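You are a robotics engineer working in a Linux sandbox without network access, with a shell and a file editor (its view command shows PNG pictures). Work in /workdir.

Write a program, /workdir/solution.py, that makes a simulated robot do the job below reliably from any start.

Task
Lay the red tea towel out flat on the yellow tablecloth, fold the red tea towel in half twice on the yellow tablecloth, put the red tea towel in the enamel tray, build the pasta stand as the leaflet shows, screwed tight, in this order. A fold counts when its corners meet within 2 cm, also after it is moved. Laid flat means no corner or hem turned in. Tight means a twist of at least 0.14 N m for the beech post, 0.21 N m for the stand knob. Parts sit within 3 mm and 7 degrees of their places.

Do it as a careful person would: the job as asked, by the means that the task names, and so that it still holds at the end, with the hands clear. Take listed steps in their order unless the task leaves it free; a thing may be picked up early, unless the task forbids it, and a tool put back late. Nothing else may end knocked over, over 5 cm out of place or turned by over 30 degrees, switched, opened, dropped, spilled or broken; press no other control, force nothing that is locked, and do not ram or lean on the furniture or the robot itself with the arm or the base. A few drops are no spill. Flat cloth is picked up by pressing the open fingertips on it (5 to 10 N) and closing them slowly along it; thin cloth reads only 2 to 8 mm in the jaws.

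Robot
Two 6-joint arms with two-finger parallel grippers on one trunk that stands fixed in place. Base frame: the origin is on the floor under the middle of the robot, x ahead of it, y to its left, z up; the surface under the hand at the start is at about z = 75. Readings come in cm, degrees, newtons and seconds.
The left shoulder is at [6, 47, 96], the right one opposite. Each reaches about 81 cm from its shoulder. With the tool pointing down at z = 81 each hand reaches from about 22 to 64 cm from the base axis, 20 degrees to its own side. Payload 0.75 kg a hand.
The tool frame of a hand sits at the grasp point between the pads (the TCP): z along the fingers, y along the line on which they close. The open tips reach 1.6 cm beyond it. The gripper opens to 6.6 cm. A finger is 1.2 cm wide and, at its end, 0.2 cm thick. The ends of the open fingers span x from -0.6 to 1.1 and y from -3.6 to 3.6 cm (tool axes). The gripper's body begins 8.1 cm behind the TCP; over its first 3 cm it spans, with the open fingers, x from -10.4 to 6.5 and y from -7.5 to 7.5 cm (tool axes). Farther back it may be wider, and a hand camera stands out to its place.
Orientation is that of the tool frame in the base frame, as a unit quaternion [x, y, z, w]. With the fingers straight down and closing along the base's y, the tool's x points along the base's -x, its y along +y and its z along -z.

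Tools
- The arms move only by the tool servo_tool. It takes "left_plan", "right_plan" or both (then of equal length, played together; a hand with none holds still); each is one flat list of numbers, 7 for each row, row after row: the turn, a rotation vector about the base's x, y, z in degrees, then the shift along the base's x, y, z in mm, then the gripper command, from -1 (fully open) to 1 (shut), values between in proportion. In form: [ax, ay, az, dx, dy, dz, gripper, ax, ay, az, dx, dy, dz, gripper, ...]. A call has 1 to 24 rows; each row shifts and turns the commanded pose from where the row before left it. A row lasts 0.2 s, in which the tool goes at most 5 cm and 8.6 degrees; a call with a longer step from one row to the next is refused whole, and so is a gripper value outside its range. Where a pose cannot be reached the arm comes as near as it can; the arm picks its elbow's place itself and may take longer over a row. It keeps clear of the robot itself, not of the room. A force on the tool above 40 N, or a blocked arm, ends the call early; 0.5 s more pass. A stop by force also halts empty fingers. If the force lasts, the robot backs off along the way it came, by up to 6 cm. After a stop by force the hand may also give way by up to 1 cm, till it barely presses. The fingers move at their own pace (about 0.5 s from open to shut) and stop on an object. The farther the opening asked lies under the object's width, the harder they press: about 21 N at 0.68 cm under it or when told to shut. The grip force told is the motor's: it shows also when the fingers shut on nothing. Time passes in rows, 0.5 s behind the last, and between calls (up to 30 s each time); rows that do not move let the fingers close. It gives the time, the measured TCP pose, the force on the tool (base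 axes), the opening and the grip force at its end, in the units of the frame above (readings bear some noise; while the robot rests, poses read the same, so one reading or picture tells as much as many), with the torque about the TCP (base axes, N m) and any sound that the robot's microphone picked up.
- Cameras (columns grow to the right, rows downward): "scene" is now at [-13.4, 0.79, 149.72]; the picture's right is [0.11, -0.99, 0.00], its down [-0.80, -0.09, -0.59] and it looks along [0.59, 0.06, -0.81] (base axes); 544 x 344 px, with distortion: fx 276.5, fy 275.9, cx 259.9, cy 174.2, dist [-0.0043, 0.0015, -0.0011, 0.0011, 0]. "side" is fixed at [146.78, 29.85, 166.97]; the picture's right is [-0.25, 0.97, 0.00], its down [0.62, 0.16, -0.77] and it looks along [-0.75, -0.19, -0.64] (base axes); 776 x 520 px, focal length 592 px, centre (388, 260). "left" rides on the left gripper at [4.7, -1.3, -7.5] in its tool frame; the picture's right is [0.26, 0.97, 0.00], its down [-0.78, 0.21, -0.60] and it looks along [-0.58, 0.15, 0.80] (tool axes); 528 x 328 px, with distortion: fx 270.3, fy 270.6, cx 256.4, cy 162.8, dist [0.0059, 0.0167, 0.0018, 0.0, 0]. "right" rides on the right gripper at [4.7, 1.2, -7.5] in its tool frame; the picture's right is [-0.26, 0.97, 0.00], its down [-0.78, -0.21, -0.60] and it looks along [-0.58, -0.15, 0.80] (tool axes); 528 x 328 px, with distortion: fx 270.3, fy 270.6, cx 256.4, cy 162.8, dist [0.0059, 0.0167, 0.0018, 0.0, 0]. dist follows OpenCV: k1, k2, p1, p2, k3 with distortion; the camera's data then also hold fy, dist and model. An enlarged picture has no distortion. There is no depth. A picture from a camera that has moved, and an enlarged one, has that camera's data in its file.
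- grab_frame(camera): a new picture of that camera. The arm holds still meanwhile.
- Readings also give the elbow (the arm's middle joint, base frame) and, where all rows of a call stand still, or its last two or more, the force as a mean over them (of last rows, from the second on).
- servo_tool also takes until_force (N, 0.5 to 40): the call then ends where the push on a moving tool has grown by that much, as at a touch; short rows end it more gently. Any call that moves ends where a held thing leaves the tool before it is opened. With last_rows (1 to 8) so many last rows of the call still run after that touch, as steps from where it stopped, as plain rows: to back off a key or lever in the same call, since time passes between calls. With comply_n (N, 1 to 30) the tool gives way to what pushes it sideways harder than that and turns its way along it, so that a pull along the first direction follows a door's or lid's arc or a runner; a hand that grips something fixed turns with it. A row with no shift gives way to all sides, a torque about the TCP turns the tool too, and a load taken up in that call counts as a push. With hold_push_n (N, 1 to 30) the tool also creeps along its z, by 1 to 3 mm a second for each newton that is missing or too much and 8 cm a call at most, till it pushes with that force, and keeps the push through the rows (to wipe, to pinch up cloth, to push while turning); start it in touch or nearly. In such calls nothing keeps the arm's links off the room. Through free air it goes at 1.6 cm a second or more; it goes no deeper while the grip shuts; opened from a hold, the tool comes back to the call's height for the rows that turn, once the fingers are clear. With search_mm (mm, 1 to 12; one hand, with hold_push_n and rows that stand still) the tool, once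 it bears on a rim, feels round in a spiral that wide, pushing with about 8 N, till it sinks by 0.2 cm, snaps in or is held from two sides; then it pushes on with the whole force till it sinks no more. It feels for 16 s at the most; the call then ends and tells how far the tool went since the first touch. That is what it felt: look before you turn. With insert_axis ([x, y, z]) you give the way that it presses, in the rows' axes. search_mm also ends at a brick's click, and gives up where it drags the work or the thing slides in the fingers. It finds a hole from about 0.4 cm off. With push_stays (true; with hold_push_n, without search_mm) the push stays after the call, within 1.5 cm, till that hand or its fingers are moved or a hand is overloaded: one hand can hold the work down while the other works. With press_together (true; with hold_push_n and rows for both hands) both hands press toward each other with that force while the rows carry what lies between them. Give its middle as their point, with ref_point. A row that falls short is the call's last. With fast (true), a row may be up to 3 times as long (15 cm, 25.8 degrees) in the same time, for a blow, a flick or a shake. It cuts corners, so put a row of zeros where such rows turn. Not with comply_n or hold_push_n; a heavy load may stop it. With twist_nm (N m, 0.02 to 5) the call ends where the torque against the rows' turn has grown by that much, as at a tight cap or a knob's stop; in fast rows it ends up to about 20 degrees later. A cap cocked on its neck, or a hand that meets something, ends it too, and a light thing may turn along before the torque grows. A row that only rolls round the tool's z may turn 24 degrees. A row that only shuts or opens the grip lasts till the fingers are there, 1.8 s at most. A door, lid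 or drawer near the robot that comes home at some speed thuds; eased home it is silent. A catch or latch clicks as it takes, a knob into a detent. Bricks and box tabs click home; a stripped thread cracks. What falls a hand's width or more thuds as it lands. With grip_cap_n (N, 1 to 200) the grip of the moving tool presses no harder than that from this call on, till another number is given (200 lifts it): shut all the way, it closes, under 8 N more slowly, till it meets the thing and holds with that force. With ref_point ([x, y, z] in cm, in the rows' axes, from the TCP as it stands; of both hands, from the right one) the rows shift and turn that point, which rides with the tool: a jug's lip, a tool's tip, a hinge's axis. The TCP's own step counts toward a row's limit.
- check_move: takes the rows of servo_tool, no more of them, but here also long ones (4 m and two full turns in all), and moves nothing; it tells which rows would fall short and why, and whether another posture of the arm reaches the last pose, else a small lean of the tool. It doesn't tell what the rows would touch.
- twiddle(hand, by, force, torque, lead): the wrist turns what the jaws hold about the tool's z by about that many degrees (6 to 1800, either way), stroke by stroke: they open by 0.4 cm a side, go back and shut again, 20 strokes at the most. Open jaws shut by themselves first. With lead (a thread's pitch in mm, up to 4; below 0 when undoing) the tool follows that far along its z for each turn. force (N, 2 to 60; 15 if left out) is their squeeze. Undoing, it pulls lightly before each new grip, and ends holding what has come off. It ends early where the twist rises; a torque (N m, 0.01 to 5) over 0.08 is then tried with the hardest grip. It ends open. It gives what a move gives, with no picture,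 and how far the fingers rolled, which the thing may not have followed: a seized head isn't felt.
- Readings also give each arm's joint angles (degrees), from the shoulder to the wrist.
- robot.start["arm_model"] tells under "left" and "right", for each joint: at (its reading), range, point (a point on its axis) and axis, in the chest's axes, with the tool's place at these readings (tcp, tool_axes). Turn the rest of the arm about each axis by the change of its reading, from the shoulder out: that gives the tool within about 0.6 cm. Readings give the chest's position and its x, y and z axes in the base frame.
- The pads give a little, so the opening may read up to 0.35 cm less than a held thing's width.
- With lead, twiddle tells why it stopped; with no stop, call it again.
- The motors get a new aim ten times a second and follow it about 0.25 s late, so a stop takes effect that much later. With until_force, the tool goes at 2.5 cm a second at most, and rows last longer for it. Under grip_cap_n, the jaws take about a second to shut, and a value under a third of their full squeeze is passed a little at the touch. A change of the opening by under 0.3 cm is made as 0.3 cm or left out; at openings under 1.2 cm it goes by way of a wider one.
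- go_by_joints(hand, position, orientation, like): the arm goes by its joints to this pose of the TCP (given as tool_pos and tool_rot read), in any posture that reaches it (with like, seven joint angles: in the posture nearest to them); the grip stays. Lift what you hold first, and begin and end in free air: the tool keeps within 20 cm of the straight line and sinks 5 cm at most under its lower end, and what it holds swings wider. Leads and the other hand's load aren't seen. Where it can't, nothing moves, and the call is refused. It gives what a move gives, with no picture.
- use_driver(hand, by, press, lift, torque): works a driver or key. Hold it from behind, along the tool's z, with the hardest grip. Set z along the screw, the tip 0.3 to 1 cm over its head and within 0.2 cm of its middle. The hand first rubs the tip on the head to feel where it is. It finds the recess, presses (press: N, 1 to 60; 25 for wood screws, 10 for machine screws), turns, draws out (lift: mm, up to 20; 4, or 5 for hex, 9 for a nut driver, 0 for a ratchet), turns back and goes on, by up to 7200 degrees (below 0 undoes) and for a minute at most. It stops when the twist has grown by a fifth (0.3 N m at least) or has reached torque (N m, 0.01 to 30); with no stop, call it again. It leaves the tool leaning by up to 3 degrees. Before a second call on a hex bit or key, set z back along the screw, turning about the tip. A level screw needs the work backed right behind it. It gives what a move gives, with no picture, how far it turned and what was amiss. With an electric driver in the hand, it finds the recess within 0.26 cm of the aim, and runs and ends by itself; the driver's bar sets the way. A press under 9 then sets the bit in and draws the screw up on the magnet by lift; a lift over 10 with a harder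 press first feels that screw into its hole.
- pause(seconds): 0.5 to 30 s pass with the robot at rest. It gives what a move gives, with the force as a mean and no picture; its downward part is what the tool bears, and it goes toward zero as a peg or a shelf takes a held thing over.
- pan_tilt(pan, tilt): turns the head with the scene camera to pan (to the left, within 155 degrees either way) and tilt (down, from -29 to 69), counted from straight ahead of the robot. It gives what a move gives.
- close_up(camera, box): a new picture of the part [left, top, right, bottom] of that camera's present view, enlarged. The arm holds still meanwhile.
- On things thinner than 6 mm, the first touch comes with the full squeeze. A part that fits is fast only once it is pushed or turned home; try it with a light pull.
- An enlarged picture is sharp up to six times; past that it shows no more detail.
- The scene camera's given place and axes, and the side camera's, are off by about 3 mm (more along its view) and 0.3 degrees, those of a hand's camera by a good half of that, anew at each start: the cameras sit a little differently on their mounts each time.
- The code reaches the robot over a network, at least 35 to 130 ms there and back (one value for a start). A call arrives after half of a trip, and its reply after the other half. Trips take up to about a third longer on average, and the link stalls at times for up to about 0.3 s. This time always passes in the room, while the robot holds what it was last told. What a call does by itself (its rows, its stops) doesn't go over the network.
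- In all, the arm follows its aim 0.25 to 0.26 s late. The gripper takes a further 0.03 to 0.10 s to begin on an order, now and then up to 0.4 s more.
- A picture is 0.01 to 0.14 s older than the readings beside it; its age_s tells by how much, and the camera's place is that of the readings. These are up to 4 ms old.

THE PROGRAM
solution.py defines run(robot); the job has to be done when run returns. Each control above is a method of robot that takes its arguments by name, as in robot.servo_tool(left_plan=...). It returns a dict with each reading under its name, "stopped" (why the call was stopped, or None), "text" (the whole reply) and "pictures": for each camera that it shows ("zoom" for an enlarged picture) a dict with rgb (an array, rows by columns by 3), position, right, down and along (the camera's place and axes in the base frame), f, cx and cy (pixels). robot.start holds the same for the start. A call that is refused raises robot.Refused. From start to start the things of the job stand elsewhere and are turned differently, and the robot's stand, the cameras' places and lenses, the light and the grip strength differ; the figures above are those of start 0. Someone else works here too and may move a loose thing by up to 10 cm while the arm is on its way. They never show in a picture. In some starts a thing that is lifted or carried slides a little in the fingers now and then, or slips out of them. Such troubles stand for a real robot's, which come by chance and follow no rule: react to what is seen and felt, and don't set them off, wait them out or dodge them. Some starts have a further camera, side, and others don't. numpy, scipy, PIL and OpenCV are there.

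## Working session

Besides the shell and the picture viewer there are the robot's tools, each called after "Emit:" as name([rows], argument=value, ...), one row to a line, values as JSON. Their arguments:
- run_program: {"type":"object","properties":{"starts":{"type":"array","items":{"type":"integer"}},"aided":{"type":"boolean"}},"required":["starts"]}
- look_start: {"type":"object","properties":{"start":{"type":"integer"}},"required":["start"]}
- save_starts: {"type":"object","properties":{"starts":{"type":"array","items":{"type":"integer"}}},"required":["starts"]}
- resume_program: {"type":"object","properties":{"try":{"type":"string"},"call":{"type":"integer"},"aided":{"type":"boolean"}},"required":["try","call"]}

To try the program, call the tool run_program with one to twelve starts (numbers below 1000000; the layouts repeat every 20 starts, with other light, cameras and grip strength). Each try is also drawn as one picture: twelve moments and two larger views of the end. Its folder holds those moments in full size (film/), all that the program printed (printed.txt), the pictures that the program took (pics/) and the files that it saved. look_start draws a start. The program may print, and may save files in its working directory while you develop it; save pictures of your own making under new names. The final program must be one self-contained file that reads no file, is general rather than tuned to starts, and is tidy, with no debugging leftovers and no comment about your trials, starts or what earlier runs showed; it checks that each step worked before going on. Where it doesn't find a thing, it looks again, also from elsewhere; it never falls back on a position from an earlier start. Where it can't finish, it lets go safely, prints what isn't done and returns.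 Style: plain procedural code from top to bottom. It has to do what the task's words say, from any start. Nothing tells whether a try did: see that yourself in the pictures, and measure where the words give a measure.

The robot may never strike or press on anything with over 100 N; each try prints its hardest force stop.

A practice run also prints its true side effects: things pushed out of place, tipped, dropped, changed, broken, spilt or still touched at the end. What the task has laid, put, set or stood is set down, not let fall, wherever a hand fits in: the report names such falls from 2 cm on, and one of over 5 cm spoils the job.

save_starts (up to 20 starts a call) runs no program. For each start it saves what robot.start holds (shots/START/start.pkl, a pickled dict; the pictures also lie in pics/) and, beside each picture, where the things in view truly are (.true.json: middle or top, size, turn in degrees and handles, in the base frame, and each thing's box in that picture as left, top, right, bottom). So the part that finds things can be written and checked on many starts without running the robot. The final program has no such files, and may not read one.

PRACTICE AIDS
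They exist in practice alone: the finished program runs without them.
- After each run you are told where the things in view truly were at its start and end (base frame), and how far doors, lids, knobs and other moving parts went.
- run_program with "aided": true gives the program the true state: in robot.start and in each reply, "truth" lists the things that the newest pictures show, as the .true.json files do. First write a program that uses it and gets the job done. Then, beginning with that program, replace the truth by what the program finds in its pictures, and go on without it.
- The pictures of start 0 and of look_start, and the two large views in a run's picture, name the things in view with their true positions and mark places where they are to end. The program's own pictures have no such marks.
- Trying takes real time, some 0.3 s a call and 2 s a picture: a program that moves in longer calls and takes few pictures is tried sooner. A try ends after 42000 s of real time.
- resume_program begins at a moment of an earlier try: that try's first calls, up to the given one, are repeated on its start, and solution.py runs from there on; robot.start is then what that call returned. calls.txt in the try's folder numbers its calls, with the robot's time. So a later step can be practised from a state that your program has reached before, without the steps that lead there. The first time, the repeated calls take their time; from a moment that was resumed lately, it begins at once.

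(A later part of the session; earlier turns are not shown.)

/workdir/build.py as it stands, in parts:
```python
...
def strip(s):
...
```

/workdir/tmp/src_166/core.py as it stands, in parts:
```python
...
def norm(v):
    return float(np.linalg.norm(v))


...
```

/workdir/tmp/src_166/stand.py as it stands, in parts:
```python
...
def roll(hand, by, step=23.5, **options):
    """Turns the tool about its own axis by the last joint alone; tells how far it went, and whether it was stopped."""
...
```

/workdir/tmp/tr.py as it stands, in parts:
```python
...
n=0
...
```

```bash
cd /workdir && cat > tmp/fl.py <<'EOF'
import sys,glob,re,numpy as np
def nums(s): return np.array([float(x) for x in re.findall(r'-?\d+\.?\d*(?:e[-+]\d+)?',s)])
f=lambda a:' '.join('%4.1f'%x for x in a)
for run in sys.argv[1:]:
  for d in sorted(glob.glob(f'/workdir/runs/{run}_start*')):
    for l in open(d+'/log.txt'):
        t=l.split('] ',1)[-1].strip()
        if t.startswith('seen '): n=nums(t)
        if t.startswith('flat?'): q=nums(t)
        if 'checkpoint flat' in t:
            c=n[:12].reshape(4,3);s=n[14:22].reshape(4,2)
            k=np.argmin(np.linalg.norm(s[:,None]-c[None,:,:2],axis=2),1);c=c[k]
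            e=s-c[:,:2];e-=np.median(e,0)
            print(d[-3:],'open',n[12],'top',n[13],'true short',f(np.tile([38,28],2)-np.linalg.norm(np.roll(c,-1,0)-c,axis=1)),'| off',f(np.linalg.norm(e,axis=1)),'| z',f(c[:,2]-75),'| seen',f(q[:4]),'cut',f(q[4:8]));break
EOF
python3 tmp/fl.py 164 165
```

```text
320 open 1.0 top 75.9 true short -0.0  0.2  0.0  1.2 | off  0.5  0.4  1.3  0.4 | z  0.1  0.1  0.1  0.2 | seen  0.8  0.0  1.7  1.3 cut  0.2  0.3  0.3  0.1
321 open 1.0 top 75.7 true short  0.3  0.3  0.4  1.1 | off  0.5  0.4  0.3  0.6 | z  0.1  0.1  0.1  0.3 | seen  0.9  0.1  1.3  1.6 cut  0.0  0.5  0.3  0.1
323 open 1.0 top 75.9 true short  0.3 -0.0  0.5  1.1 | off  0.2  0.2  0.3  0.3 | z  0.1  0.1  0.1  0.1 | seen  0.8 -0.1  1.0  1.1 cut  0.4  0.2  0.2  0.3
327 open 1.0 top 75.8 true short  0.2  0.1  0.4  1.6 | off  0.8  0.2  1.0  0.2 | z  0.1  0.1  0.1  0.1 | seen  1.0  0.1  1.6  1.0 cut  0.5  0.4  0.2  0.6
332 open 1.0 top 75.8 true short  0.3  0.2  0.4  1.0 | off  0.2  0.2  0.3  0.4 | z  0.2  0.1  0.1  0.2 | seen  0.5 -0.2  1.0  0.6 cut  0.6  0.4  0.1  0.1
333 open 1.0 top 75.9 true short  0.5  0.4  0.0  0.9 | off  1.1  0.1  0.6  0.1 | z  0.1  0.1  0.1  0.1 | seen  1.0  0.6  0.5 -0.1 cut  0.3  0.2  0.1  0.6
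334 open 1.0 top 75.5 true short  0.0  0.2  0.2  1.0 | off  0.6  0.4  1.1  0.4 | z  0.1  0.1  0.2  0.1 | seen  1.0  0.2  1.7  1.0 cut  0.5  0.4  0.1  0.1
335 open 1.0 top 75.7 true short  0.3  0.2  0.4  1.1 | off  0.7  0.1  0.6  0.1 | z  0.2  0.1  0.1  0.1 | seen  1.1  0.3  1.0  1.1 cut  0.3  0.3  0.0  0.7
336 open 1.0 top 75.9 true short  0.3  0.4  0.4  1.2 | off  0.4  0.1  0.9  0.5 | z  0.2  0.1  0.1  0.9 | seen  0.7  0.3  1.2  0.7 cut  0.1  0.5  0.1  0.5
337 open 1.0 top 75.5 true short -0.0  0.2  0.8  1.0 | off  0.4  0.1  0.2  0.7 | z  0.3  0.1  0.1  0.1 | seen  0.5  0.2  1.1  0.5 cut  0.4  0.4  0.1  0.7
338 open 1.0 top 76.4 true short  1.3  0.1  0.5  1.8 | off  0.7  0.0  0.0  1.1 | z  1.4  0.1  0.1  0.1 | seen  1.0  0.0  1.5  0.8 cut  0.9  0.2  0.1  0.2
339 open 1.0 top 76.2 true short  0.9  0.2  0.1  1.1 | off  0.7  0.3  0.6  0.5 | z  1.2  0.1  0.1  0.1 | seen  1.4  0.1  1.1  0.4 cut  1.1  0.3  0.0  0.2
340 open 1.0 top 76.1 true short  0.2 -0.0  0.6  0.8 | off  0.4  0.4  0.4  0.5 | z  0.2  0.1  0.1  0.1 | seen  0.7 -0.2  1.1  0.5 cut  0.1  0.5  0.2  1.0
341 open 1.0 top 75.8 true short  0.3  0.2  0.2  1.3 | off  0.3  0.3  0.7  0.3 | z  0.8  0.1  0.1  0.1 | seen  0.8 -0.3  1.1  1.0 cut  0.3  0.2  0.2  0.4
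342 open 1.0 top 75.6 true short  0.4  0.2  0.4  0.8 | off  0.4  0.4  1.2  0.3 | z  0.1  0.1  0.1  0.1 | seen  1.1 -0.1  1.9  0.9 cut  0.4  0.5  0.3  0.4
343 open 1.0 top 75.7 true short  0.4  0.2  0.2  1.2 | off  0.0  0.2  0.9  0.2 | z  0.2  0.1  0.1  0.1 | seen  0.2  0.0  1.1  1.4 cut  0.2  0.6  0.2  0.3
344 open 1.0 top 75.8 true short -0.0  0.1  0.5  1.1 | off  0.7  0.6  1.2  0.6 | z  0.1  0.1  0.1  0.1 | seen  1.1  0.3  2.2  1.2 cut  0.4  0.4  0.1  0.2
345 open 1.0 top 76.3 true short  0.3  0.6  0.7  1.8 | off  0.4  0.2  0.5  1.1 | z -0.4  0.1  0.1  1.3 | seen  0.9  0.6  1.4  0.8 cut  0.3  0.4  0.1  0.6
346 open 1.0 top 76.0 true short  0.1  0.2  0.7  1.2 | off  0.2  0.2  0.3  0.9 | z  1.0  0.1  0.1  0.1 | seen  0.3 -0.2  1.6  0.4 cut  0.6  0.0  0.0  0.4
352 open 1.0 top 76.1 true short  0.1 -0.0  1.1  1.2 | off  0.5  0.4  0.8  1.0 | z  0.2  0.1  0.1  0.1 | seen  0.7  0.1  1.9  1.9 cut  0.4  0.3  0.2  0.1
353 open 1.0 top 76.3 true short  1.2  0.2  0.4  1.8 | off  1.1  0.1  0.1  1.0 | z  1.3  0.1  0.1  0.1 | seen  1.5  0.2  1.4  0.5 cut  1.2  0.1  0.4  0.7
354 open 1.0 top 75.6 true short  0.1  0.4  0.3  0.7 | off  0.4  0.4  0.6  0.7 | z  0.1  0.1  0.1  0.1 | seen  0.9  0.8  1.5  1.2 cut  0.4  0.1  0.2  0.4
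357 open 1.0 top 75.6 true short -0.0  0.2  0.2  0.7 | off  0.3  0.3  0.8  0.5 | z  0.1  0.1  0.1  0.1 | seen  0.6  0.5  1.5  0.8 cut  0.3  0.5  0.1  0.3
358 open 1.0 top 75.8 true short  0.0 -0.0  0.3  0.7 | off  0.1  0.1  0.7  0.2 | z  0.5  0.1  0.2  0.1 | seen  0.2 -0.0  1.3  0.6 cut  0.5  0.2  0.1  0.2
```

```bash
cd /workdir && grep -v "servo_tool$\|close_up$\|grab_frame$" runs/166_start367/calls.txt | cut -c1-200 | head -30; sed -n 1,400p src/stand.py
```

```text
2 5.4 s pan_tilt
96 165.9 s pause
427 757.6 s go_by_joints
435 770.9 s go_by_joints
443 784.4 s go_by_joints
452 798.5 s go_by_joints
460 811.9 s go_by_joints
468 820.0 s go_by_joints
599 1012.0 s go_by_joints
610 1028.5 s go_by_joints
618 1043.8 s go_by_joints
626 1060.4 s go_by_joints
637 1077.8 s go_by_joints
647 1094.1 s go_by_joints
654 1107.5 s go_by_joints
662 1121.1 s go_by_joints
671 1130.8 s go_by_joints
680 1149.8 s go_by_joints
688 1158.5 s go_by_joints
698 1178.8 s go_by_joints
706 1188.4 s go_by_joints
717 1203.7 s go_by_joints
759 1253.4 s go_by_joints
800 1300.7 s go_by_joints
816 1320.1 s go_by_joints
855 1362.6 s go_by_joints
896 1409.2 s go_by_joints
939 1457.8 s go_by_joints
979 1506.6 s go_by_joints
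1021 1555.7 s go_by_joints


# ---------------------------------------------------------------- handling the parts

WIDTH = dict(foot=0.8, post=2.2, hub=2 * FACE, washer=2.6, knob=3.0, rod=1.0)  # between the fingers
BOARD = 0.9  # the height of the board on which the kit is laid out


def lookalikes(pic):
    """The poses of lying rods that would look like the stand's post and the rods in its hub."""
    spans = [foot() + np.outer((z, z + 8), UP) for z in (3, 8, 13) if S["built"]]
    spans += [socket(hole)[0] + np.outer((0, 12), hanging(hole)[:, 2]) for hole in S["filled"]]
    return [((a + b) / 2, lying(bearing(b - a))) for a, b in (on_level(pic, project(pic, span), TABLE + USUAL["rod"]) for span in spans)]


def forget(name):
    """Gives up a place at which a part has been expected in vain."""
    S["misled"].setdefault(kind_of(name), []).append(S["parts"].pop(name))


def find(name):
    """Searches the table for a part that is not where it was, from several head positions."""
    kind = kind_of(name)
    park(*(hand for hand in HANDS if not holds(hand) or S["held"][hand][0] != "stand"), height=TABLE + 31 * bool(S["built"]))
    for pan, tilt in ((None, None), (-15, 58), (25, 58), (0, 40)):
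        if pan is not None:
            point_head(pan, tilt)
        others, pics = [pose for other, pose in S["parts"].items() if kind_of(other) == kind], table_views()
        false = lookalikes(pics[0]) * (kind == "rod") + S["misled"].get(kind, []) * (pan is None)
        found = search(pics, kind, 1, others + false) or search(pics, kind, 1, false)
        if found:
            break
    if pan is not None:
        point_head(*HEAD)
    need(found, f"the {kind} is not found")
    S["parts"] = {other: pose for other, pose in S["parts"].items() if kind_of(other) != kind or not overlap(kind, pose, found[0])}
    S["parts"][name] = found[0]
    S["strays"].add(name)


def spot(hand, name):
    """Corrects the place of a part by a picture of the hand's camera, and tells whether it is there.

    Of a part that has strayed only the scene camera's line of sight is known: it may lie on the board or beside it.
    """
    kind, (p, R), eye = kind_of(name), S["parts"][name], S["lens"]["scene"]["eye"]
    pic, lowest = look(hand, extent(kind, p, R), 3), TABLE + WIDTH[kind] / 2 * (kind in LYING)
    levels = {p[2], lowest, lowest + BOARD} if name in S["strays"] else {p[2]}
    fits, covers = [], known_shapes(name)
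    for off in (0.4 * np.sqrt(k) * heading(137.5 * k) for k in range(13)):
        for start in (eye + (p - eye) * (z - eye[2]) / (p[2] - eye[2]) for z in levels):
            for turn in (0, 15, -15) if kind == "hub" else (0,):
                seen, axes, share = refine([pic], kind, start + off, rot(turn * UP) @ R, 0.8 - 0.5 * bool(off.any()), covers=covers)
                share -= 0.15 * (kind == "rod" and not right_colour(pic, kind, seen, axes))  # its shadow has the same outline
                fits.append((share - 0.15 * norm(seen - start), share, seen, axes))
        _, share, seen, axes = max(fits, key=lambda f: f[0])
        if share > CLEAR[kind] + 0.1:
            break
    log('spot', name, seen, seen - p, rotvec(axes @ R.T), share)
    S["parts"][name] = seen, axes
    S["strays"].discard(name)
    return share > 0.8 * CLEAR[kind]


def take(hand, name, grasp, opening, within=0.1, height=11):
    """Picks a part up; grasp gives the tool's pose for the part's."""
    if name not in S["parts"]:
        find(name)
    p, R = grasp(*S["parts"][name])
    back = unit(UP * (kind_of(name) == "rod") - 2 * R[:, 2])  # the rods lie so near the robot that the hand has to come more steeply
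    travel({hand: (drawn_in(hand, p + 7 * back, R), R)}, TABLE + height, opening=OPEN)
    if not spot(hand, name):
        forget(name)
        raise Failed(f"the {kind_of(name)} is not where it was")
    at, turned = S["parts"].pop(name)
    p, R = grasp(at, turned)
    move(hand, p + 3 * back, R, opening=opening)
    settle(hand, p + 3 * back, R, 0.25, tries=2)
    if not move(hand, p, R, step=1.2)["stopped"]:
        settle(hand, p, R, within, tries=3)
        here, axes = pose(hand)
        S["held"][hand] = name, R.T @ (at - p) + axes.T @ (p - here) * (1, 0, 1), R.T @ turned
        grip(hand, 0)
        log('take', name, axes.T @ (here - p), rotvec(axes @ R.T), S["force"][hand], S["opening"][hand])
    if not holds(hand):
        release(hand)
        raise Failed(f"the fingers miss the {kind_of(name)}")


def holds(hand):
    """Whether the fingers are as far apart as the part that they should hold."""
    name = S["held"].get(hand, [""])[0]
    return bool(name) and abs(S["opening"][hand] - WIDTH.get(kind_of(name), WIDTH["knob"]) + 0.15) < 0.35


def held_pose(hand):
    (p, R), (_, at, turned) = pose(hand), S["held"][hand]
    return p + R @ at, R @ turned


def holding_at(hand, p, R):
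    """The tool pose that brings the held part to p, turned as the tool is at R."""
    return p - R @ S["held"][hand][1], R


def release(hand, by=1.6):
    """Opens the fingers and draws them back."""
    S["held"].pop(hand, None)
    grip(hand, min(max(S["opening"][hand] + by, 2.5), OPEN))
    shift(hand, -5 * pose(hand)[1][:, 2], step=1.5, rest=0)


def set_down(hand, p, R):
    """Lowers the held part till it stands at p, and lets go; returns how much higher it has come to rest."""
    name, goal = S["held"][hand][0], holding_at(hand, p, R)[0]
    reach({hand: (goal + 0.9 * UP, R)}, 0.3, 1.5)
    for _ in range(6):
        before = pose(hand)[0][2]
        shift(hand, min(goal[2] - before, -0.3) * UP, step=0.5)
        log('  down', pose(hand)[0] - goal, S["force"][hand])
        if pose(hand)[0][2] < goal[2] + 0.06 or before - 0.08 < pose(hand)[0][2] < goal[2] + 0.35 + (S["force"][hand][2] > 16):
            break
    here, turned = held_pose(hand)
    S["parts"][name] = at_height(here, p[2]), turn_onto(turned[:, 2], UP) @ turned
    release(hand)
    return here[2] - p[2]


def lay_down(p, R, length):
    """The right hand lays its long part down, ending at that pose; an arc round the part's far end levels it however it hangs in the fingers."""
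    name, way = S["held"]["right"][0], unit(at_height(-R[:, 0], 0))
    arc = [(p + length * (1 - heading(a)[0]) * way + (0.3 + length * heading(a)[1]) * UP, rot(-a / 4 * R[:, 1]) @ R) for a in range(80, -1, -20)]
    travel({"right": arc[0]})
    carry({"right": arc[1:]}, 1.5)
    release("right")
    find(name)


def fit_held(hand, pics, loose, swings=(0,)):
    """Corrects how the part lies in the hand by pictures of it; it may have slid, or swung round the closing line by one of swings."""
    name, (p, R), (here, axes) = S["held"][hand][0], held_pose(hand), pose(hand)
    shapes, covers, pivot, best = SHAPES[kind_of(name)], known_shapes(), here + 0.8 * axes[:, 2], (p, R, 0.0)
    for reach, swing in ((reach, swing) for reach in (0.7, 1.8) for swing in swings):
        turn = rot(swing * axes[:, 1])
        found = fit(pics, shapes, pivot + turn @ (p - pivot), turn @ R, loose, reach, covers, axes)[:3]
        best = max(best, found, key=lambda f: f[2] - 0.05 * norm(f[0] - p))
        if best[2] > CLEAR[kind_of(name)] + 0.08 * (reach < 1 and swing != swings[-1]):
            break
    seen, R, share, _ = fit(pics, shapes, *best[:2], loose, 0.3, covers, axes)
    log('held', name, seen - foot(), 'by', axes.T @ (seen - p), 'at', axes.T @ (seen - here), 'axis', axes.T @ R[:, 2], 'tilt', angle(R[:, 2], UP), share)
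    clear = share > (0.65 - 0.05 * S["failures"] * (kind_of(name) not in LYING)) * CLEAR[kind_of(name)]
    if clear:
        S["held"][hand] = name, axes.T @ (seen - here), axes.T @ R
    return clear


def see_held(hand, cameras, loose, swings):
    """Looks how the part lies in the hand, and tells whether it is seen there."""
    points = extent(kind_of(S["held"][hand][0]), *held_pose(hand))
    return holds(hand) and fit_held(hand, [look(camera, points, 1.5 + 0.2 * max(swings)) for camera in cameras], loose, swings)


def line_up(hand, p, axis, within=0.06):
    """Brings the held part to p, and its axis along axis."""
    R, at = turn_onto(held_pose(hand)[1][:, 2], axis) @ pose(hand)[1], S["held"][hand][1]
    if norm(p - R @ at - pose(hand)[0]) > 0.5:
        move(hand, p - R @ at, R, step=1.2)
    return settle(hand, p - R @ at, R, within, at, along=axis)


def roll(hand, by, step=23.5, **options):
    """Turns the tool about its own axis by the last joint alone; tells how far it went, and whether it was stopped."""
    n, before = min(int(abs(by) / step) + 1, 24), S["q"][hand][5]
    rows = row((ORIGIN, LEVEL), (ORIGIN, rot(S["aim"][hand][:, 2] * by / n)), S["grip"][hand]) * n
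    reply = call("servo_tool", **{hand + "_plan": rows}, **options)
    log('  roll', by, before - S["q"][hand][5], reply[hand + "_moment"], S["force"][hand], pose(hand)[0], rotvec(turn_onto(pose(hand)[1][:, 2], -UP)), S["opening"][hand])
    return before - S["q"][hand][5], bool(reply["stopped"])


def wind_to(hand, joint):
    """Rolls the free hand till its last joint has that angle."""
    go_to(hand, np.r_[S["q"][hand][:5], joint])


# ---------------------------------------------------------------- seeing the stand

ENTRY = dict(post=3.4, hub=24.35, washer=25.9, knob=25.9)  # the height over the table at which a part meets what it goes on
SEAT = dict(post=2.2, hub=22.2, washer=24.4, knob=24.8)  # and the height at which it ends
TIGHT = dict(post=0.14, knob=0.21)  # N m
THREAD = 0.55  # how much higher a threaded part stands before it is turned
HOLES = SEAT["hub"] + 1.1
ROD, SOCKET, DROOP = 7.25, 1.63, 1.7  # half the length of a rod, how deep it goes into the hub, and how far it then hangs
SLANT = 43  # how far the fingers lean that hold a rod


def foot():
    return S["parts"]["foot"][0]


def stand_yaw():
    return bearing(S["parts"]["foot"][1][:, 0])


def place_stand(p, yaw):
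    S["parts"]["foot"] = at_height(p, TABLE), rot(yaw * UP)


def fit_stand(pic, height, covers=(), turns=(0,), reach=0.8):
    """Where a picture shows the stand, judged at that height, its yaw, and the share of its outline found; the hub may have turned by one of turns."""
    (p, R), best = S["parts"]["foot"], None
    shapes = placed(shapes_of("foot"), -height * UP, LEVEL)
    for turn in turns:
        found = fit([pic], shapes, p + height * UP, rot(turn * UP) @ R, (0.6, 0.6, 0.2, 0.5, 0.5, 4), reach, covers)[:3]
        best = max(best or found, found, key=lambda f: f[2])
        if best[2] > 0.75:
            break
    log('   stand', pic.get('hand'), best[0] - height * UP - p, bearing(best[1][:, 0]), angle(best[1][:, 2], UP), best[2])
    return best[0] - height * UP, bearing(best[1][:, 0]), best[2]


def stand_in(pic):
    """Where within 14 cm of its place a picture shows the stand, and the share of its outline found there."""
    (p, R), line = S["parts"]["foot"], np.arange(-14, 14.1, 0.35)
    points, _, normals = edges(pic, placed(shapes_of("foot"), p, R))
    shifts = np.array([(x, y, 0) for x in line for y in line])
    scores, fits = edge_strength(pic, np.array([project(pic, points + by) for by in shifts]), normals[None], 2)[0].mean(1), []
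    for _ in range(8):
        by = shifts[np.argmax(scores)]
        scores[np.linalg.norm(shifts - by, axis=1) < 1] = 0
        fits.append(fit([pic], shapes_of("foot"), p + by, R, (0.6, 0.6, 0.1, 0.3, 0.3, 8), 0.4))
    return max(fits, key=lambda f: f[2])[::2]


def need_stand(seen):
    """If the stand is not seen at its place, looks for it round about, and has the step begin again."""
    if not seen:
        if not holds("left") or S["held"]["left"][0] == "stand" and S["failures"] > 1:  # the stand may lean on the hand
            release("left", 1.6 * holds("left"))
            park("left", height=TABLE + 33)
        p, share = stand_in(look("scene", foot() + np.outer((0, HOLES), UP), 17))
        log('searched', p - foot(), share)
        if share > 0.4:
            place_stand(p, stand_yaw())
        raise Failed("the stand is not where it was")


def spot_stand(height):
    """Corrects the place of the stand's top, which has that height, by the scene camera and then by the left hand's."""
    seen = False
    for camera, turns, reach in (("scene", (0, -9, 9, -18, 18), 1.8), ("left", (0,), 0.4)):
        p, yaw, share = fit_stand(look(camera, [foot() + 2 * UP, foot() + (height - 3) * UP], 7), height, (), turns, reach)
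        if share > 0.5:
            place_stand(p, yaw)
            seen = True
    need_stand(seen)


def gauge(hand, cameras, point, margin, loose):
    """Corrects where the held part is believed to be, relative to the stand, by pictures that show both round point."""
    kind, pics = kind_of(S["held"][hand][0]), []
    for camera in cameras:
        pic = look(camera, point, margin)
        p, yaw, share = fit_stand(pic, point[2] - TABLE, placed(SHAPES[kind], *held_pose(hand)))
        if share > 0.45:
            place_stand(foot() if pics else p, yaw)
            pics.append(dict(pic, eye=pic["eye"] + foot() - p))
    swings = (0, 5, -5, 11, -11, 18, -18) if kind in LYING else (0,)
    need_stand(pics)
    need(holds(hand) and len(pics) > 1 and fit_held(hand, pics, loose, swings), f"the {kind} is not seen at the stand")


def socket(hole):
    """The mouth of one of the hub's eight holes, and the way into it."""
    out = heading(stand_yaw() + 45 * hole)
    return foot() + HOLES * UP + FACE * out, -out


def hanging(hole):
    """The axes of a rod in its hole; its own axis points outward."""
    return lying(stand_yaw() + 45 * hole) @ rot((0, DROOP, 0))


def note_rods():
    """Lets the rods that are in the hub count as things that hide others."""
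    p, R = S["parts"]["foot"]
    rods = [drum(socket(hole)[0], socket(hole)[0] + 13 * hanging(hole)[:, 2], 0.75, (0, 0), False) for hole in S["filled"]]
    S["built"] = [s for s in S["built"] if s["circles"] or s["lines"]] + placed(rods, -R.T @ p, R.T)


def yaw_by_rods(pic):
    """How the stand is turned, judged by where the picture shows the rods that are in its hub."""
    covers, yaws, shown = [s for s in placed(shapes_of("foot"), *S["parts"]["foot"]) if s["circles"] or s["lines"]], np.arange(0, 360, 1.5), []
    for yaw in yaws:
        ends = foot() + HOLES * UP + np.outer((FACE + 3, FACE + 12), (lying(yaw) @ rot((0, DROOP, 0)))[:, 2])
        _, pixels, normals = edges(pic, [drum(*ends, 0.5, (0, 0))], covers)
        aside = np.linspace(-0.7, 0.7, 15)[:, None] * pic["f"] / norm(ends[0] - pic["eye"])
        shown.append(edge_strength(pic, pixels[:, None] + aside * normals[0], normals[:, None])[0].mean(0).max() if len(pixels) > 12 else 0.3)
    score = sum(np.roll(shown, -30 * hole) * (1 if hole in S["filled"] else -0.5) for hole in range(8))
    log('   by rods', stand_yaw(), yaws[np.argmax(score - abs(wrap(yaws - stand_yaw())) / 400)], score.max(), np.median(score))
    return yaws[np.argmax(score - abs(wrap(yaws - stand_yaw())) / 400)]


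def see_rods(turned=False):
    """For each hole, how clearly the scene camera shows a rod in it, from -1 to 1, and how far that rod stands out beyond its place."""
    pic = look("scene", foot() + HOLES * UP, 17)
    p, yaw, share = fit_stand(pic, HOLES, reach=1.5, turns=(0, -9, 9, -18, 18))
    need_stand(share > 0.45)
    if len(S["filled"]) > 2 * turned and (turned or abs(wrap(yaw - stand_yaw())) > 3):
        place_stand(p, yaw if turned else stand_yaw())
        place_stand(p, stand_yaw() + wrap(yaw_by_rods(pic) - stand_yaw(), 360 if turned else 45))
        p, yaw, _ = fit_stand(pic, HOLES, reach=0.5)
    place_stand(p, yaw)
    pic["eye"] = pic["eye"] + foot() - p
    covers = [s for s in placed(shapes_of("foot"), *S["parts"]["foot"]) if s["circles"] or s["lines"]]

    def shown(mouth, axis, low, high, rims=(0, 0)):
        _, pixels, normals = edges(pic, [drum(mouth + low * axis, mouth + high * axis, 0.5, rims)], covers, 2)
        return edge_strength(pic, pixels[:, None], normals[:, None])[0].mean() if len(pixels) > 5 else 0.3

    clear, out, end = np.zeros(8), np.zeros(8), 2 * ROD - SOCKET + 0.15
    for hole in range(8):
        mouth, R = socket(hole)[0], hanging(hole)
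        mouth, R, share, _ = fit([pic], stack((0.3, end - 0.5, 0.5, (0, 0))), mouth, R, (0.04, 0.04, 0, 1, 1, 0), 0.25, covers, R)
        clear[hole] = np.clip(4 * share - 2, -1, 1) * (share > 0)
        out[hole] = max(np.arange(-0.6, 1.7, 0.05), key=lambda d: shown(mouth, R[:, 2], end + d - 1, end + d - 0.15, (0, 1))
                        - shown(mouth, R[:, 2], end + d + 0.15, end + d + 1))
    log('   see_rods', clear, out)
    return clear, out


# ---------------------------------------------------------------- building the stand

def building_site():
    """A bare place on the tablecloth where the left hand can work straight down and the right hand reaches the hub."""
    bare = table_map(look("scene", box_corners((22, 66), (0, 45), (TABLE,))), TABLE)["bare"].astype(np.uint8)
    room = cv2.distanceTransform(cv2.morphologyEx(bare, cv2.MORPH_CLOSE, disc(0.6)), cv2.DIST_L2, 5) * CELL
    points = places(np.dstack(np.indices(room.shape)))
    cost = np.linalg.norm(points - at_height(shoulder("left") + vec(36, -27, 0), TABLE), axis=-1) + 8 * np.maximum(8.7 - room, 0)
    need(cost.min() < 7, "there is no room to build where both hands reach")
    return points[np.unravel_index(np.argmin(cost), cost.shape)]


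def move_foot():
    """Lifts the foot by its stud to the building site; the arm rises only as it draws the load nearer."""
    site = S["site"]
    take("left", "foot", lambda p, R: leaning("left", p + 2.35 * R[:, 2], tool(outward("left", p)), outward("left", p), 4.5, FINGERTIP), 3)
    (p, R), toward = pose("left"), unit(at_height(site - pose("left")[0], 0))
    turned = rot(wrap(outward("left", site) - outward("left", p)) * UP) @ R
    path = [(p + 2.3 * UP + 0.3 * toward, R), (p + 3.7 * UP + 3 * toward, R), holding_at("left", site + 4.2 * UP, turned)]
    need(carry({"left": path}, 1.3, 0.3), "the foot has slipped")
    hs('moved')
    if set_down("left", site, turned) > 0.25:
        S["site"] = site + 2.5 * heading(90)
        raise Failed("the foot rests on the board's edge")
    p, yaw, share = fit_stand(look("scene", extent("foot", foot(), LEVEL), 3), 2, reach=2)
    if share < 0.45 or apart(p, site) > 3:
        del S["parts"]["foot"]
        raise Failed("the foot is not at its place")
    place_stand(p, 0)


def fetch_post():
    """The right hand picks the post up by its lower half and passes its top to the left hand."""
    if not holds("right"):
        take("right", "post", lambda p, R: leaning("right", p + 7.5 * R[:, 2], tool(bearing(R[:, 2])), bearing(R[:, 2]) + 90, 1.5, 0.5 * UP), 3.7)
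        S["cradle"] = pose("right")
        rise(["right"], TABLE + 12, 2.5)
    meeting = shoulder("right") + vec(30, 50, -3)
    way = outward("right", meeting)
    travel({"right": (meeting, tool(way, 45))}, TABLE + 16, 3.5)
    if not see_held("right", ["scene"], (0.5, 0.1, 0.2, 0.5, 3, 0.5), (0, 4, -4, 8, -8, 12, 16, 20)) and holds("right"):
        lay_down(*S["cradle"], 16.5)
    need(holds("right"), "the post has slipped in the fingers")

    def top(back):
        p, R = held_pose("right")
        return p + (18.9 + back) * R[:, 2], turn_onto(UP, R[:, 2]) @ tool(way - 90)

    travel({"left": top(9)}, TABLE + 30, opening=OPEN)
    need(see_held("right", ["left", "scene"], (0.4, 0.4, 0.4, 2, 3, 2), (0, -3, 3)), "the post is not seen in the right hand")
    move("left", *top(3), opening=4.5)
    settle("left", *top(3), 0.25, tries=2)
    move("left", *top(0), step=1.2)
    settle("left", *top(0), 0.08)
    (p, R), (here, axes) = held_pose("right"), pose("left")
    S["held"]["left"] = "post", axes.T @ (p - here), axes.T @ R
    grip("left", 0)
    if not holds("left"):
        release("left", 3)
        park("left", height=TABLE + 40)
        raise Failed("the left hand misses the post")
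    release("right", 2.5)
    shift("right", -4 * heading(way), rest=0)


def pass_on(name, height, opening):
    """The right hand brings a small part to the place where the left can take it straight from above."""
    place = S["handy"]
    lean = angle(leaning("right", place + height * UP, tool(0), outward("right", place), 2.0, FINGERTIP)[1][:, 2], -UP)
```

```bash
cd /workdir && sed -n 400,710p src/stand.py
```

```text
    def grasp(p, R=None):
        past = 0.25 * (heading(outward("right", p)) - UP * (p[2] > TABLE + BOARD + 0.4)) * (name == "washer")  # slanted fingers hold it only past its middle
        return leaning("right", p + height * UP + past, tool(outward("right", p), lean), outward("right", p), 1.0, FINGERTIP)

    if not holds("right"):
        take("right", name, grasp, opening)
    R = rot(wrap(outward("right", place) - outward("right", pose("right")[0])) * UP) @ pose("right")[1]
    travel({"right": holding_at("right", place + 3 * UP, R)}, TABLE + 9, 3.5)
    set_down("right", place, R)


def fetch(name):
    """The left hand takes a small part from above."""
    height, opening = dict(hub=(0.4, OPEN), washer=(0.1, 4), knob=(1.45, 4.5))[name]

    def grasp(p, R):
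        yaw = outward("left", p) + 40
        yaw += wrap(bearing(R[:, 0]) - yaw, 45) * (name == "hub")
        return leaning("left", p + (height - 0.15 * (name == "washer")) * UP, tool(yaw), outward("left", p), 1.0, vec(0.2, 0, TIP))

    if name not in S["parts"] and not holds("right"):
        find(name)
    if holds("right") or apart(S["parts"][name][0], shoulder("left")) > 60:
        pass_on(name, height, opening)
    park("right")
    travel({"left": (drawn_in("left", at_height(S["parts"][name][0], TABLE + 30), tool(0)), tool(0))}, TABLE + 31)
    take("left", name, grasp, opening)


def put_on(name):
    """The left hand lowers its part onto the stand's axis, while the right hand's camera watches from the side."""
    entry, rest = ENTRY[name], SEAT[name] + THREAD * (name in ("post", "knob"))
    loose = (0.3, 0.3, 0.3, *dict(post=(1, 1, 0), hub=(0.3, 1, 4)).get(name, ORIGIN))
    other_view = (0, -18, 18)[S["failures"] % 3]
    way, upright = outward("right", foot()) + other_view, turn_onto(S["held"]["left"][2][:, 2], -UP)

    def seen():
        gauge("left", ("scene", "right", "left")[:2 if name == "hub" else 3], foot() + entry * UP, dict(post=7, hub=5).get(name, 4), loose)
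        p, R = held_pose("left")
        return apart(p, foot()), p[2] - TABLE, angle(R[:, 2], UP)

    over = holding_at("left", foot() + (entry + 1.8) * UP, tool(40 + abs(other_view) * (name == "washer")) @ upright)
    travel({"left": over}, over[0][2] + 2, 3.5)
    height, lean = (entry + 4, 30) if name == "post" else (entry + 1, 45)
    travel({"right": leaning("right", foot() + height * UP - 16 * heading(way), tool(way, lean), way)}, TABLE + 12, opening=OPEN)
    off, height, tilt = seen()
    for _ in range(5):
        for _ in range(4):
            line_up("left", foot() + (entry + 0.3) * UP, UP)
            off, height, tilt = seen()
            if off < 0.07 and tilt < 1.2:
                break
        shift("left", (max(entry - 0.6, rest - 0.1) - height) * UP, step=0.3)
        hs('down')
        off, height, tilt = seen()
        tp(name)
        if height < entry - 0.3 and off < 0.25 and tilt < 4:
            if height > rest + 0.1:
                shift("left", (rest - 0.1 - height) * UP, step=0.4)
                hs('home')
            return
        shift("left", (entry + 0.6 - height) * UP, step=0.5)
    raise Failed(f"the {name} does not go on")


def seated(name):
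    """Whether the scene camera shows a part on the stand at the height at which it belongs."""
    p = foot() + SEAT[name] * UP
    pic = look("scene", p + np.outer((-2, 3 + 20 * (name == "post")), UP), 4 + 4 * (name == "post"))
    pic["eye"] = pic["eye"] + foot() - fit_stand(pic, SEAT[name], placed(SHAPES[name], p, S["parts"]["foot"][1]), reach=1.2)[0]
    fits = [fit([pic], SHAPES[name], p + up * UP, S["parts"]["foot"][1], (0.04, 0.04, 0.4, 0.3, 0.3, 4), 0.2, known_shapes()) for up in (0, 0.5, 1)]
    at, _, found, _ = max(fits, key=lambda f: f[2])
    log('seated', name, at - p, found)
    return at[2] - p[2] < 0.3 and found > (0.5 - 0.03 * S["failures"]) * CLEAR[name]


def mount(name):
    """Brings a part and puts it on the stand, unless a second look shows it seated there."""
    if S.get("unproven") != name or holds("left") or holds("right") or not seated(name):
        if not holds("left"):
            fetch_post() if name == "post" else fetch(name)
        S["unproven"] = None
        put_on(name)
        if name == "hub":
            place_stand(foot(), bearing(held_pose("left")[1][:, 0]))
        if name in ("hub", "washer"):
            release("left")
            S["unproven"] = name
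            need(seated(name), f"the {name} is not seated")
        else:
            park("right")
    S["built"] = S["built"] + placed(SHAPES[name], SEAT[name] * UP, LEVEL)


def regrip(name, height, joint):
    """The left hand lets go of the stand's top, rolls till its last joint has that angle, and takes hold again, upright and leaning on it."""
    grip("left", WIDTH[name] + 1.6)
    if apart(pose("left")[0], foot()) > 5:
        travel({"left": (foot() + (height + 5) * UP, tool(40))}, TABLE + 33, 3.5)
    wind_to("left", joint)
    for _ in range(2):
        spot_stand(height)
        R = turn_onto(pose("left")[1][:, 2], -UP) @ pose("left")[1]
        settle("left", foot() + height * UP - 0.12 * R[:, 0], R, 0.12, tries=4, along=0.8 * UP)
        bias("left", 2 * heading(outward("left", foot())) - 4 * UP)
        if grip("left", 0) > WIDTH[name] - 0.5:
            S["held"]["left"] = "stand", ORIGIN, LEVEL
            return
        release("left", 4)
    raise Failed(f"the fingers miss the {name}")


def screw(name, height, push):
    """Turns a part down its thread till it is snug; then presses the foot down and turns on slowly till the twist is well over what is asked."""
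    snug, spare = False, 0.08
    for _ in range(18):
        regrip(name, height, 0 if snug else 160)
        if not snug:
            snug = roll("left", 320, twist_nm=0.09)[1]
            continue
        call("servo_tool", left_plan=still([0] * 5), hold_push_n=push, push_stays=True)
        hs('pressed')
        tight = roll("left", 36, 1.5, twist_nm=TIGHT[name] * (1.1 + 3.5 * spare), hold_push_n=push)[1]
        text2(S["reply"])
        pushed("left", -UP)
        tp(name)
        if tight:
            return
        snug, spare = False, spare / 2
    raise Failed(f"the {name} does not get tight")


def turn_stand(by, back):
    """The left hand eases the stand off the table, moves it by back and turns it clockwise, the way that undoes nothing."""
    p = pose("left")[0]
    bias("left", 9 * UP)
    follow(lines({"left": [(p + 1.2 * UP + share * back, pose("left")[1]) for share in (0.2, 1)]}, 0.9), free=False)
    hs('lifted')
    place_stand(foot() + back, stand_yaw() - roll("left", by, 12, twist_nm=0.25)[0])
    move("left", p + back - 0.1 * UP, step=0.4, free=False)
    bias("left", -4 * UP)
    hs('lowered')


def present(hole):
    """Turns the stand till the hole faces the right arm; the left hand keeps hold of the knob, its camera beside that hole."""
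    way, height = outward("right", S["site"]), SEAT["knob"] + 3.0
    for _ in range(6):
        by, back = wrap(bearing(socket(hole)[1]) - way - 168) + 168, S["site"] - foot()
        if by > 12 or norm(back) > 2.5:
            if not holds("left") or by > S["q"]["left"][5] + 168:
                regrip("knob", height, 160)
            turn_stand(min(by, 280) * (by > 12), back * 4 / max(norm(back), 4))
        regrip("knob", height, min(wrap(S["q"]["left"][5] + way + 55 - bearing(-pose("left")[1][:, 0]) - 90) + 90, 168))
        clear = see_rods(True)[0]
        steps = max(range(-3, 5), key=lambda k: clear[(np.array(S["filled"], int) + k) % 8].sum() - 0.4 * abs(k))
        place_stand(foot(), stand_yaw() + 45 * steps)
        if abs(wrap(way - bearing(socket(hole)[1]))) < 13 and holds("left"):
            return
    raise Failed("the stand does not turn")


def rod_tip(mouth, inward):
    """How far the tip of the held rod is past the mouth, and how far beside its axis."""
    p, R = held_pose("right")
    off = p + ROD * R[:, 2] - mouth
    return off @ inward, off - (off @ inward) * inward


def aim_rod(tip, axis, **options):
    """Moves the held rod's tip to a point, and turns the rod along axis."""
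    R = turn_onto(held_pose("right")[1][:, 2], axis) @ pose("right")[1]
    move("right", *holding_at("right", tip - ROD * axis, R), **options)


def feed_rod(mouth, inward):
    """Steers the rod into the hole in short steps, so that no joint has to turn back, and tells whether it went in."""
    side, knob = np.cross(UP, inward), pose("left")[0]
    for _ in range(32):
        (depth, off), axis = rod_tip(mouth, inward), held_pose("right")[1][:, 2]
        yielded = (pose("left")[0] - knob) @ inward
        log('  feed', depth, off @ side, off[2], angle(axis, inward), S["force"]["right"] @ inward, yielded)
        if yielded > 0.1 or depth > SOCKET + 0.4 or not holds("right"):
            break
        kept, step = off if depth > -0.1 else off * (0.15, 0.15, 0.3) + 0.025 * UP, 0.7 if 0.3 < depth < SOCKET - 0.6 else 0.35
        if abs(depth) < 0.2 and norm(off) > 0.125:  # it would meet the rim
            kept, step = ORIGIN, -1.05
        by_wrist = rot(2.3 * ((kept - off) @ side) * UP) @ axis  # the wrist steers more finely than the shoulder
        aim_rod(mouth + (depth + step) * inward + kept, inward if depth < -1.4 and angle(by_wrist, inward) > 1 else by_wrist, step=0.8, rest=0)
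    return depth - yielded > SOCKET - 0.7


def rod_grasp(p, R, lean=SLANT, back=3.5):
    """The tool pose that holds a lying rod that far behind its middle."""
    axes, low = tool(bearing(R[:, 2]), lean), p[2] < TABLE + USUAL["rod"] - 0.3
    return p - back * R[:, 2] - axes @ (vec(0.35 + lean / 170, 0, 1.25) if low else vec(0.3, 0, 0.9)), axes


def take_rod(name):
    """The right hand takes a rod by its back end with slanted fingers; a stray one in whatever way keeps the hand clear of the robot and the stand."""
    p, R = S["parts"][name]
    back = np.random.uniform(1.5, 3.5) if name in S["strays"] else np.clip(p[0] - shoulder("right")[0] - 26.7, 2.2, 3.5)
    yaw = wrap(bearing(R[:, 2]) - outward("right", p), 180) + outward("right", p)
    for lean, turn in ((lean, turn) for lean in (SLANT, 20, 0) for turn in (0, 180)):
        at, axes = rod_grasp(p, lying(yaw + turn), lean, back)
        body = at + axes @ vec(6, 0, -9)
        if name not in S["strays"] or body[0] > shoulder("right")[0] + 15 and apart(at - 15 * axes[:, 2], foot()) > 19 and posture("right", at, axes) is not None:
            S["parts"][name] = p, lying(yaw + turn)
            return take("right", name, lambda p, R: rod_grasp(p, R, lean, back), 2.8, 0.15)
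    forget(name)
    raise Failed("a rod lies out of reach")


def fetch_rod(hole):
    """The right hand brings the rod that lies nearest to the stand before a hole; one that sits badly in the fingers is laid down again."""
    present(hole)
    if not holds("right"):
        rods = [name for name in S["parts"] if kind_of(name) == "rod"]
        name = min(rods, key=lambda name: (name not in S["strays"], apart(S["parts"][name][0], foot())), default="rod")
        if name not in S["parts"]:
            find(name)
        take_rod(name)
    mouth, inward = socket(hole)
    travel({"right": (mouth - (ROD + 8.4) * inward + 0.9 * UP, tool(bearing(inward), SLANT))}, TABLE + 16, 4)
    seen = see_held("right", ["scene"], (0.4, 0.1, 0.3, 0.5, 4, 0.5), (0, 8, -8, 16, -16))
    if holds("right") and not (seen and angle(held_pose("right")[1][:, 2], inward) < 16):
        shift("right", -8 * inward - 10 * UP, rest=0)
        lay_down(*rod_grasp(S["spare"] + 0.5 * UP, lying(outward("right", S["spare"]) - 28), 35), 11)
    need(holds("right"), "a rod has slipped in the fingers")


def push_rod_home(hole, out):
    """The right hand's shut fingertips push in a rod that stands out by that much."""
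    (mouth, inward), axis = socket(hole), hanging(hole)[:, 2]
    R = tool(bearing(inward), SLANT)
    end = mouth + (2 * ROD - SOCKET) * axis - R @ vec(0, 0, TIP)
    move("right", end + (out + 4) * axis, R, opening=0)
    for gap in np.linspace(out + 1.6, -0.2, 5):
        move("right", end + gap * axis, R, step=0.8, rest=0)
    shift("right", 4 * UP - 5 * inward, step=2, rest=0)


def insert_rod(hole):
    """The right hand slides a rod into a hole of the hub, which the left hand holds."""
    fetch_rod(hole)
    mouth, inward = socket(hole)
    try:
        for gap in (3.4, 1.9):
            aim_rod(mouth - gap * inward, inward, step=1.2)
            gauge("right", ("scene", "left"), mouth - 3 * inward, 7, (0.3, 0.3, 0.3, 1.5, 1.5, 1.5))
            mouth, inward = socket(hole)
        need(feed_rod(mouth, inward), "a rod does not go into the hub")
    except Failed:
        for by, step in ((-3 * inward, 1), (-14 * inward + 3 * UP, 3)):
            shift("right", by, step=step, rest=0)
        raise
    del S["held"]["right"]
    grip("right", 2.0)
    grip("right", 3.5)
    shift("right", 4.5 * UP - 7 * inward, step=2, rest=0)
    for _ in range(3):
        clear, out = (values[hole] for values in see_rods())
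        tp('rod')
        need(clear > 0, "a rod has not stayed in the hub")
        if out < 0.2:
            break
        push_rod_home(hole, out)
    S["filled"].append(hole)
    note_rods()


def build_stand():
    for name in {"foot", "hub"} - set(S["parts"]):
        find(name)
    S["spare"], S["handy"] = foot(), S["parts"]["hub"][0]  # places on the board that come free
    park()
    S["site"] = building_site()
    attempt(move_foot, tries=5)
    checkpoint('foot')
    attempt(mount, "post", tries=6)
    checkpoint('post')
    attempt(screw, "post", SEAT["post"] + 19.0, 5)
    checkpoint('tight')
    release("left")
    for name in ("hub", "washer", "knob"):
        attempt(mount, name, tries=8)
        checkpoint(name)
    attempt(screw, "knob", SEAT["knob"] + 3.25, 10)
    checkpoint('screwed')
    attempt(insert_rods, tries=2)


def insert_rods():
    if not S["filled"]:
        spot_stand(HOLES)
        first = outward("right", S["site"]) + 170
        place_stand(foot(), first + (stand_yaw() - first) % 45)
    for hole in (0, 2, 4, 6, 7, 1, 3, 5):
        if hole not in S["filled"]:
            attempt(insert_rod, hole, tries=10)
            checkpoint('rod%d' % hole)
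    release("left")
    park(height=TABLE + 31)
    S["filled"] = list(np.flatnonzero(see_rods()[0] > -0.5))
    note_rods()
    tp('rod')
    need(len(S["filled"]) == 8, "a rod is missing")
```

```bash
cd /workdir && for k in 367; do echo $k: $(ls runs/166_start$k/pics | grep png | sed 's/.png//;s/_zoom//;s/_left/L/;s/_right/R/' | sort -n | awk '$1+0>720 ' | tr '\n' ' '); done; ls runs/166_start367/film; awk '$1>790 && $4!="servo_tool" && $4!="close_up"' runs/166_start367/calls.txt | tr '\n' ';'; grep -n "^def travel" -A42 src/core.py; grep -n "does not reach" src/*.py | grep -v "^src/[est_]\w\?[0-9]"
```

```text
367: 728 729 737 738 746 747 756 757 764 765 771 772 775 776 781 784 789 791 792 794 795 810 818 819 825 827 832 834 835 837 838 852 860 861 866 868 876 877 881 883 888 890 891 893 894 908 916 917 922 924 929 931 932 934 935 949 957 958 962 965 972 974 975 977 978 993 1001 1002 1006 1008 1013 1015 1016 1018 1019 1034 1042 1043 1048 1050 1056 1058 1059 1061 1062 1076 1084 1085 1089 1091 1092 1093 1095 1106 1107 1111 1113 1114 1115 1117 1127 1128 1131 1133 1134 1135 1137 1149 1150 1153 1155 1157 1158 1161 1164 1165 1168 1171 1172 1173 1175 1186 1187 1191 1193 1194 1195 1198 1201 1202 1205 1208 1209 1210 1213 1217 1218 1223 1226 1227 1228 1230 1240 1241 1245 1247 1248 1249 1252 1258 1260 1261 1263 1264 1278 1283
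00_0s.png
01_51s.png
02_113s.png
03_179s.png
04_283s.png
05_436s.png
06_683s.png
07_841s.png
08_1039s.png
09_1279s.png
10_1573s.png
11_1841s.png
800 1300.7 s go_by_joints;816 1320.1 s go_by_joints;855 1362.6 s go_by_joints;896 1409.2 s go_by_joints;939 1457.8 s go_by_joints;979 1506.6 s go_by_joints;1021 1555.7 s go_by_joints;1042 1585.8 s go_by_joints;1063 1619.0 s go_by_joints;1085 1646.8 s go_by_joints;1099 1667.7 s go_by_joints;1121 1697.8 s go_by_joints;1136 1720.2 s go_by_joints;1151 1744.0 s go_by_joints;1174 1782.8 s go_by_joints;367:def travel(goals, height=0.0, step=4.5, opening=None, **options):
368-    """Takes the tools through free air, at height or above, to their poses, {hand: (p, R)}."""
369-    openings = None if opening is None else dict.fromkeys(goals, opening)
370-    reply = together({hand: route(hand, p, R, height, step) for hand, (p, R) in goals.items()}, openings, **options)
371-    need(not reply["stopped"], "an arm was stopped on its way")
372-
373-
374-def rise(hands, height, step=4.0, **options):
375-    return together({hand: column(hand, S["q"][hand], height, step) for hand in hands}, **options)
376-
377-
378-def settle(hand, p, R, within=0.06, point=ORIGIN, tries=6, along=ORIGIN):
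379-    """Brings the tool, and most exactly its point (tool axes), to the pose against the joints' friction; errors along matter less."""
380-    scale = LEVEL - 0.75 * np.outer(along, along)
381-    for _ in range(tries):
382-        here, axes, J = actual(hand, S["q"][hand])
383-        off, turned = p + R @ point - here - axes @ point, rotvec(R @ axes.T)
384-        if norm(scale @ off) < within and norm(turned) < 0.6 + 3 * within:
385-            return True
386-        if norm(off) > 0.8 or norm(turned) > 2:
387-            move(hand, p, R, step=0.8)
388-            continue
389-        J = np.vstack([scale @ (J[:3] + np.radians(np.cross(J[3:].T, axes @ point)).T), 0.06 * J[3:]])
390-        wanted, best = np.r_[scale @ off, 0.06 * turned], None
391-        for choice in range(1, 64):
392-            used = np.array([choice >> j & 1 for j in range(6)], bool)
393-            step = np.zeros(6)
394-            step[used] = np.linalg.lstsq(J[:, used], wanted, rcond=None)[0]
395-            doubt = 0.04 + np.maximum(0.14 - abs(step), 0) + 0.08 * abs(np.sign(step) * PLAY - S["slack"][hand])
396-            cost = norm(J @ step - wanted) ** 2 + norm(doubt * used * np.linalg.norm(J, axis=0)) ** 2
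397-            if best is None or cost < best[0]:
398-                best = cost, step
399-        follow({hand: [S["q"][hand] + best[1]]})
400-    return False
401-
402-
403-def reach(goals, within=0.4, step=3.0, **options):
404-    """Moves straight to the poses, {hand: (p, R)}, and moves on if the soft joints leave a tool short of its pose."""
405-    for _ in range(3):
406-        reply = follow(lines({hand: [goal] for hand, goal in goals.items()}, step), **options)
407-        goals = {hand: goal for hand, goal in goals.items() if norm(pose(hand)[0] - goal[0]) > within}
408-        if reply["stopped"] or not goals:
409-            break
src/core.py:287:                    raise Failed(f"the {hand} arm does not reach {np.round(p + by).tolist()}")
src/core.py:350:        raise Failed(f"the {hand} arm does not reach {np.round(p).tolist()}")
```

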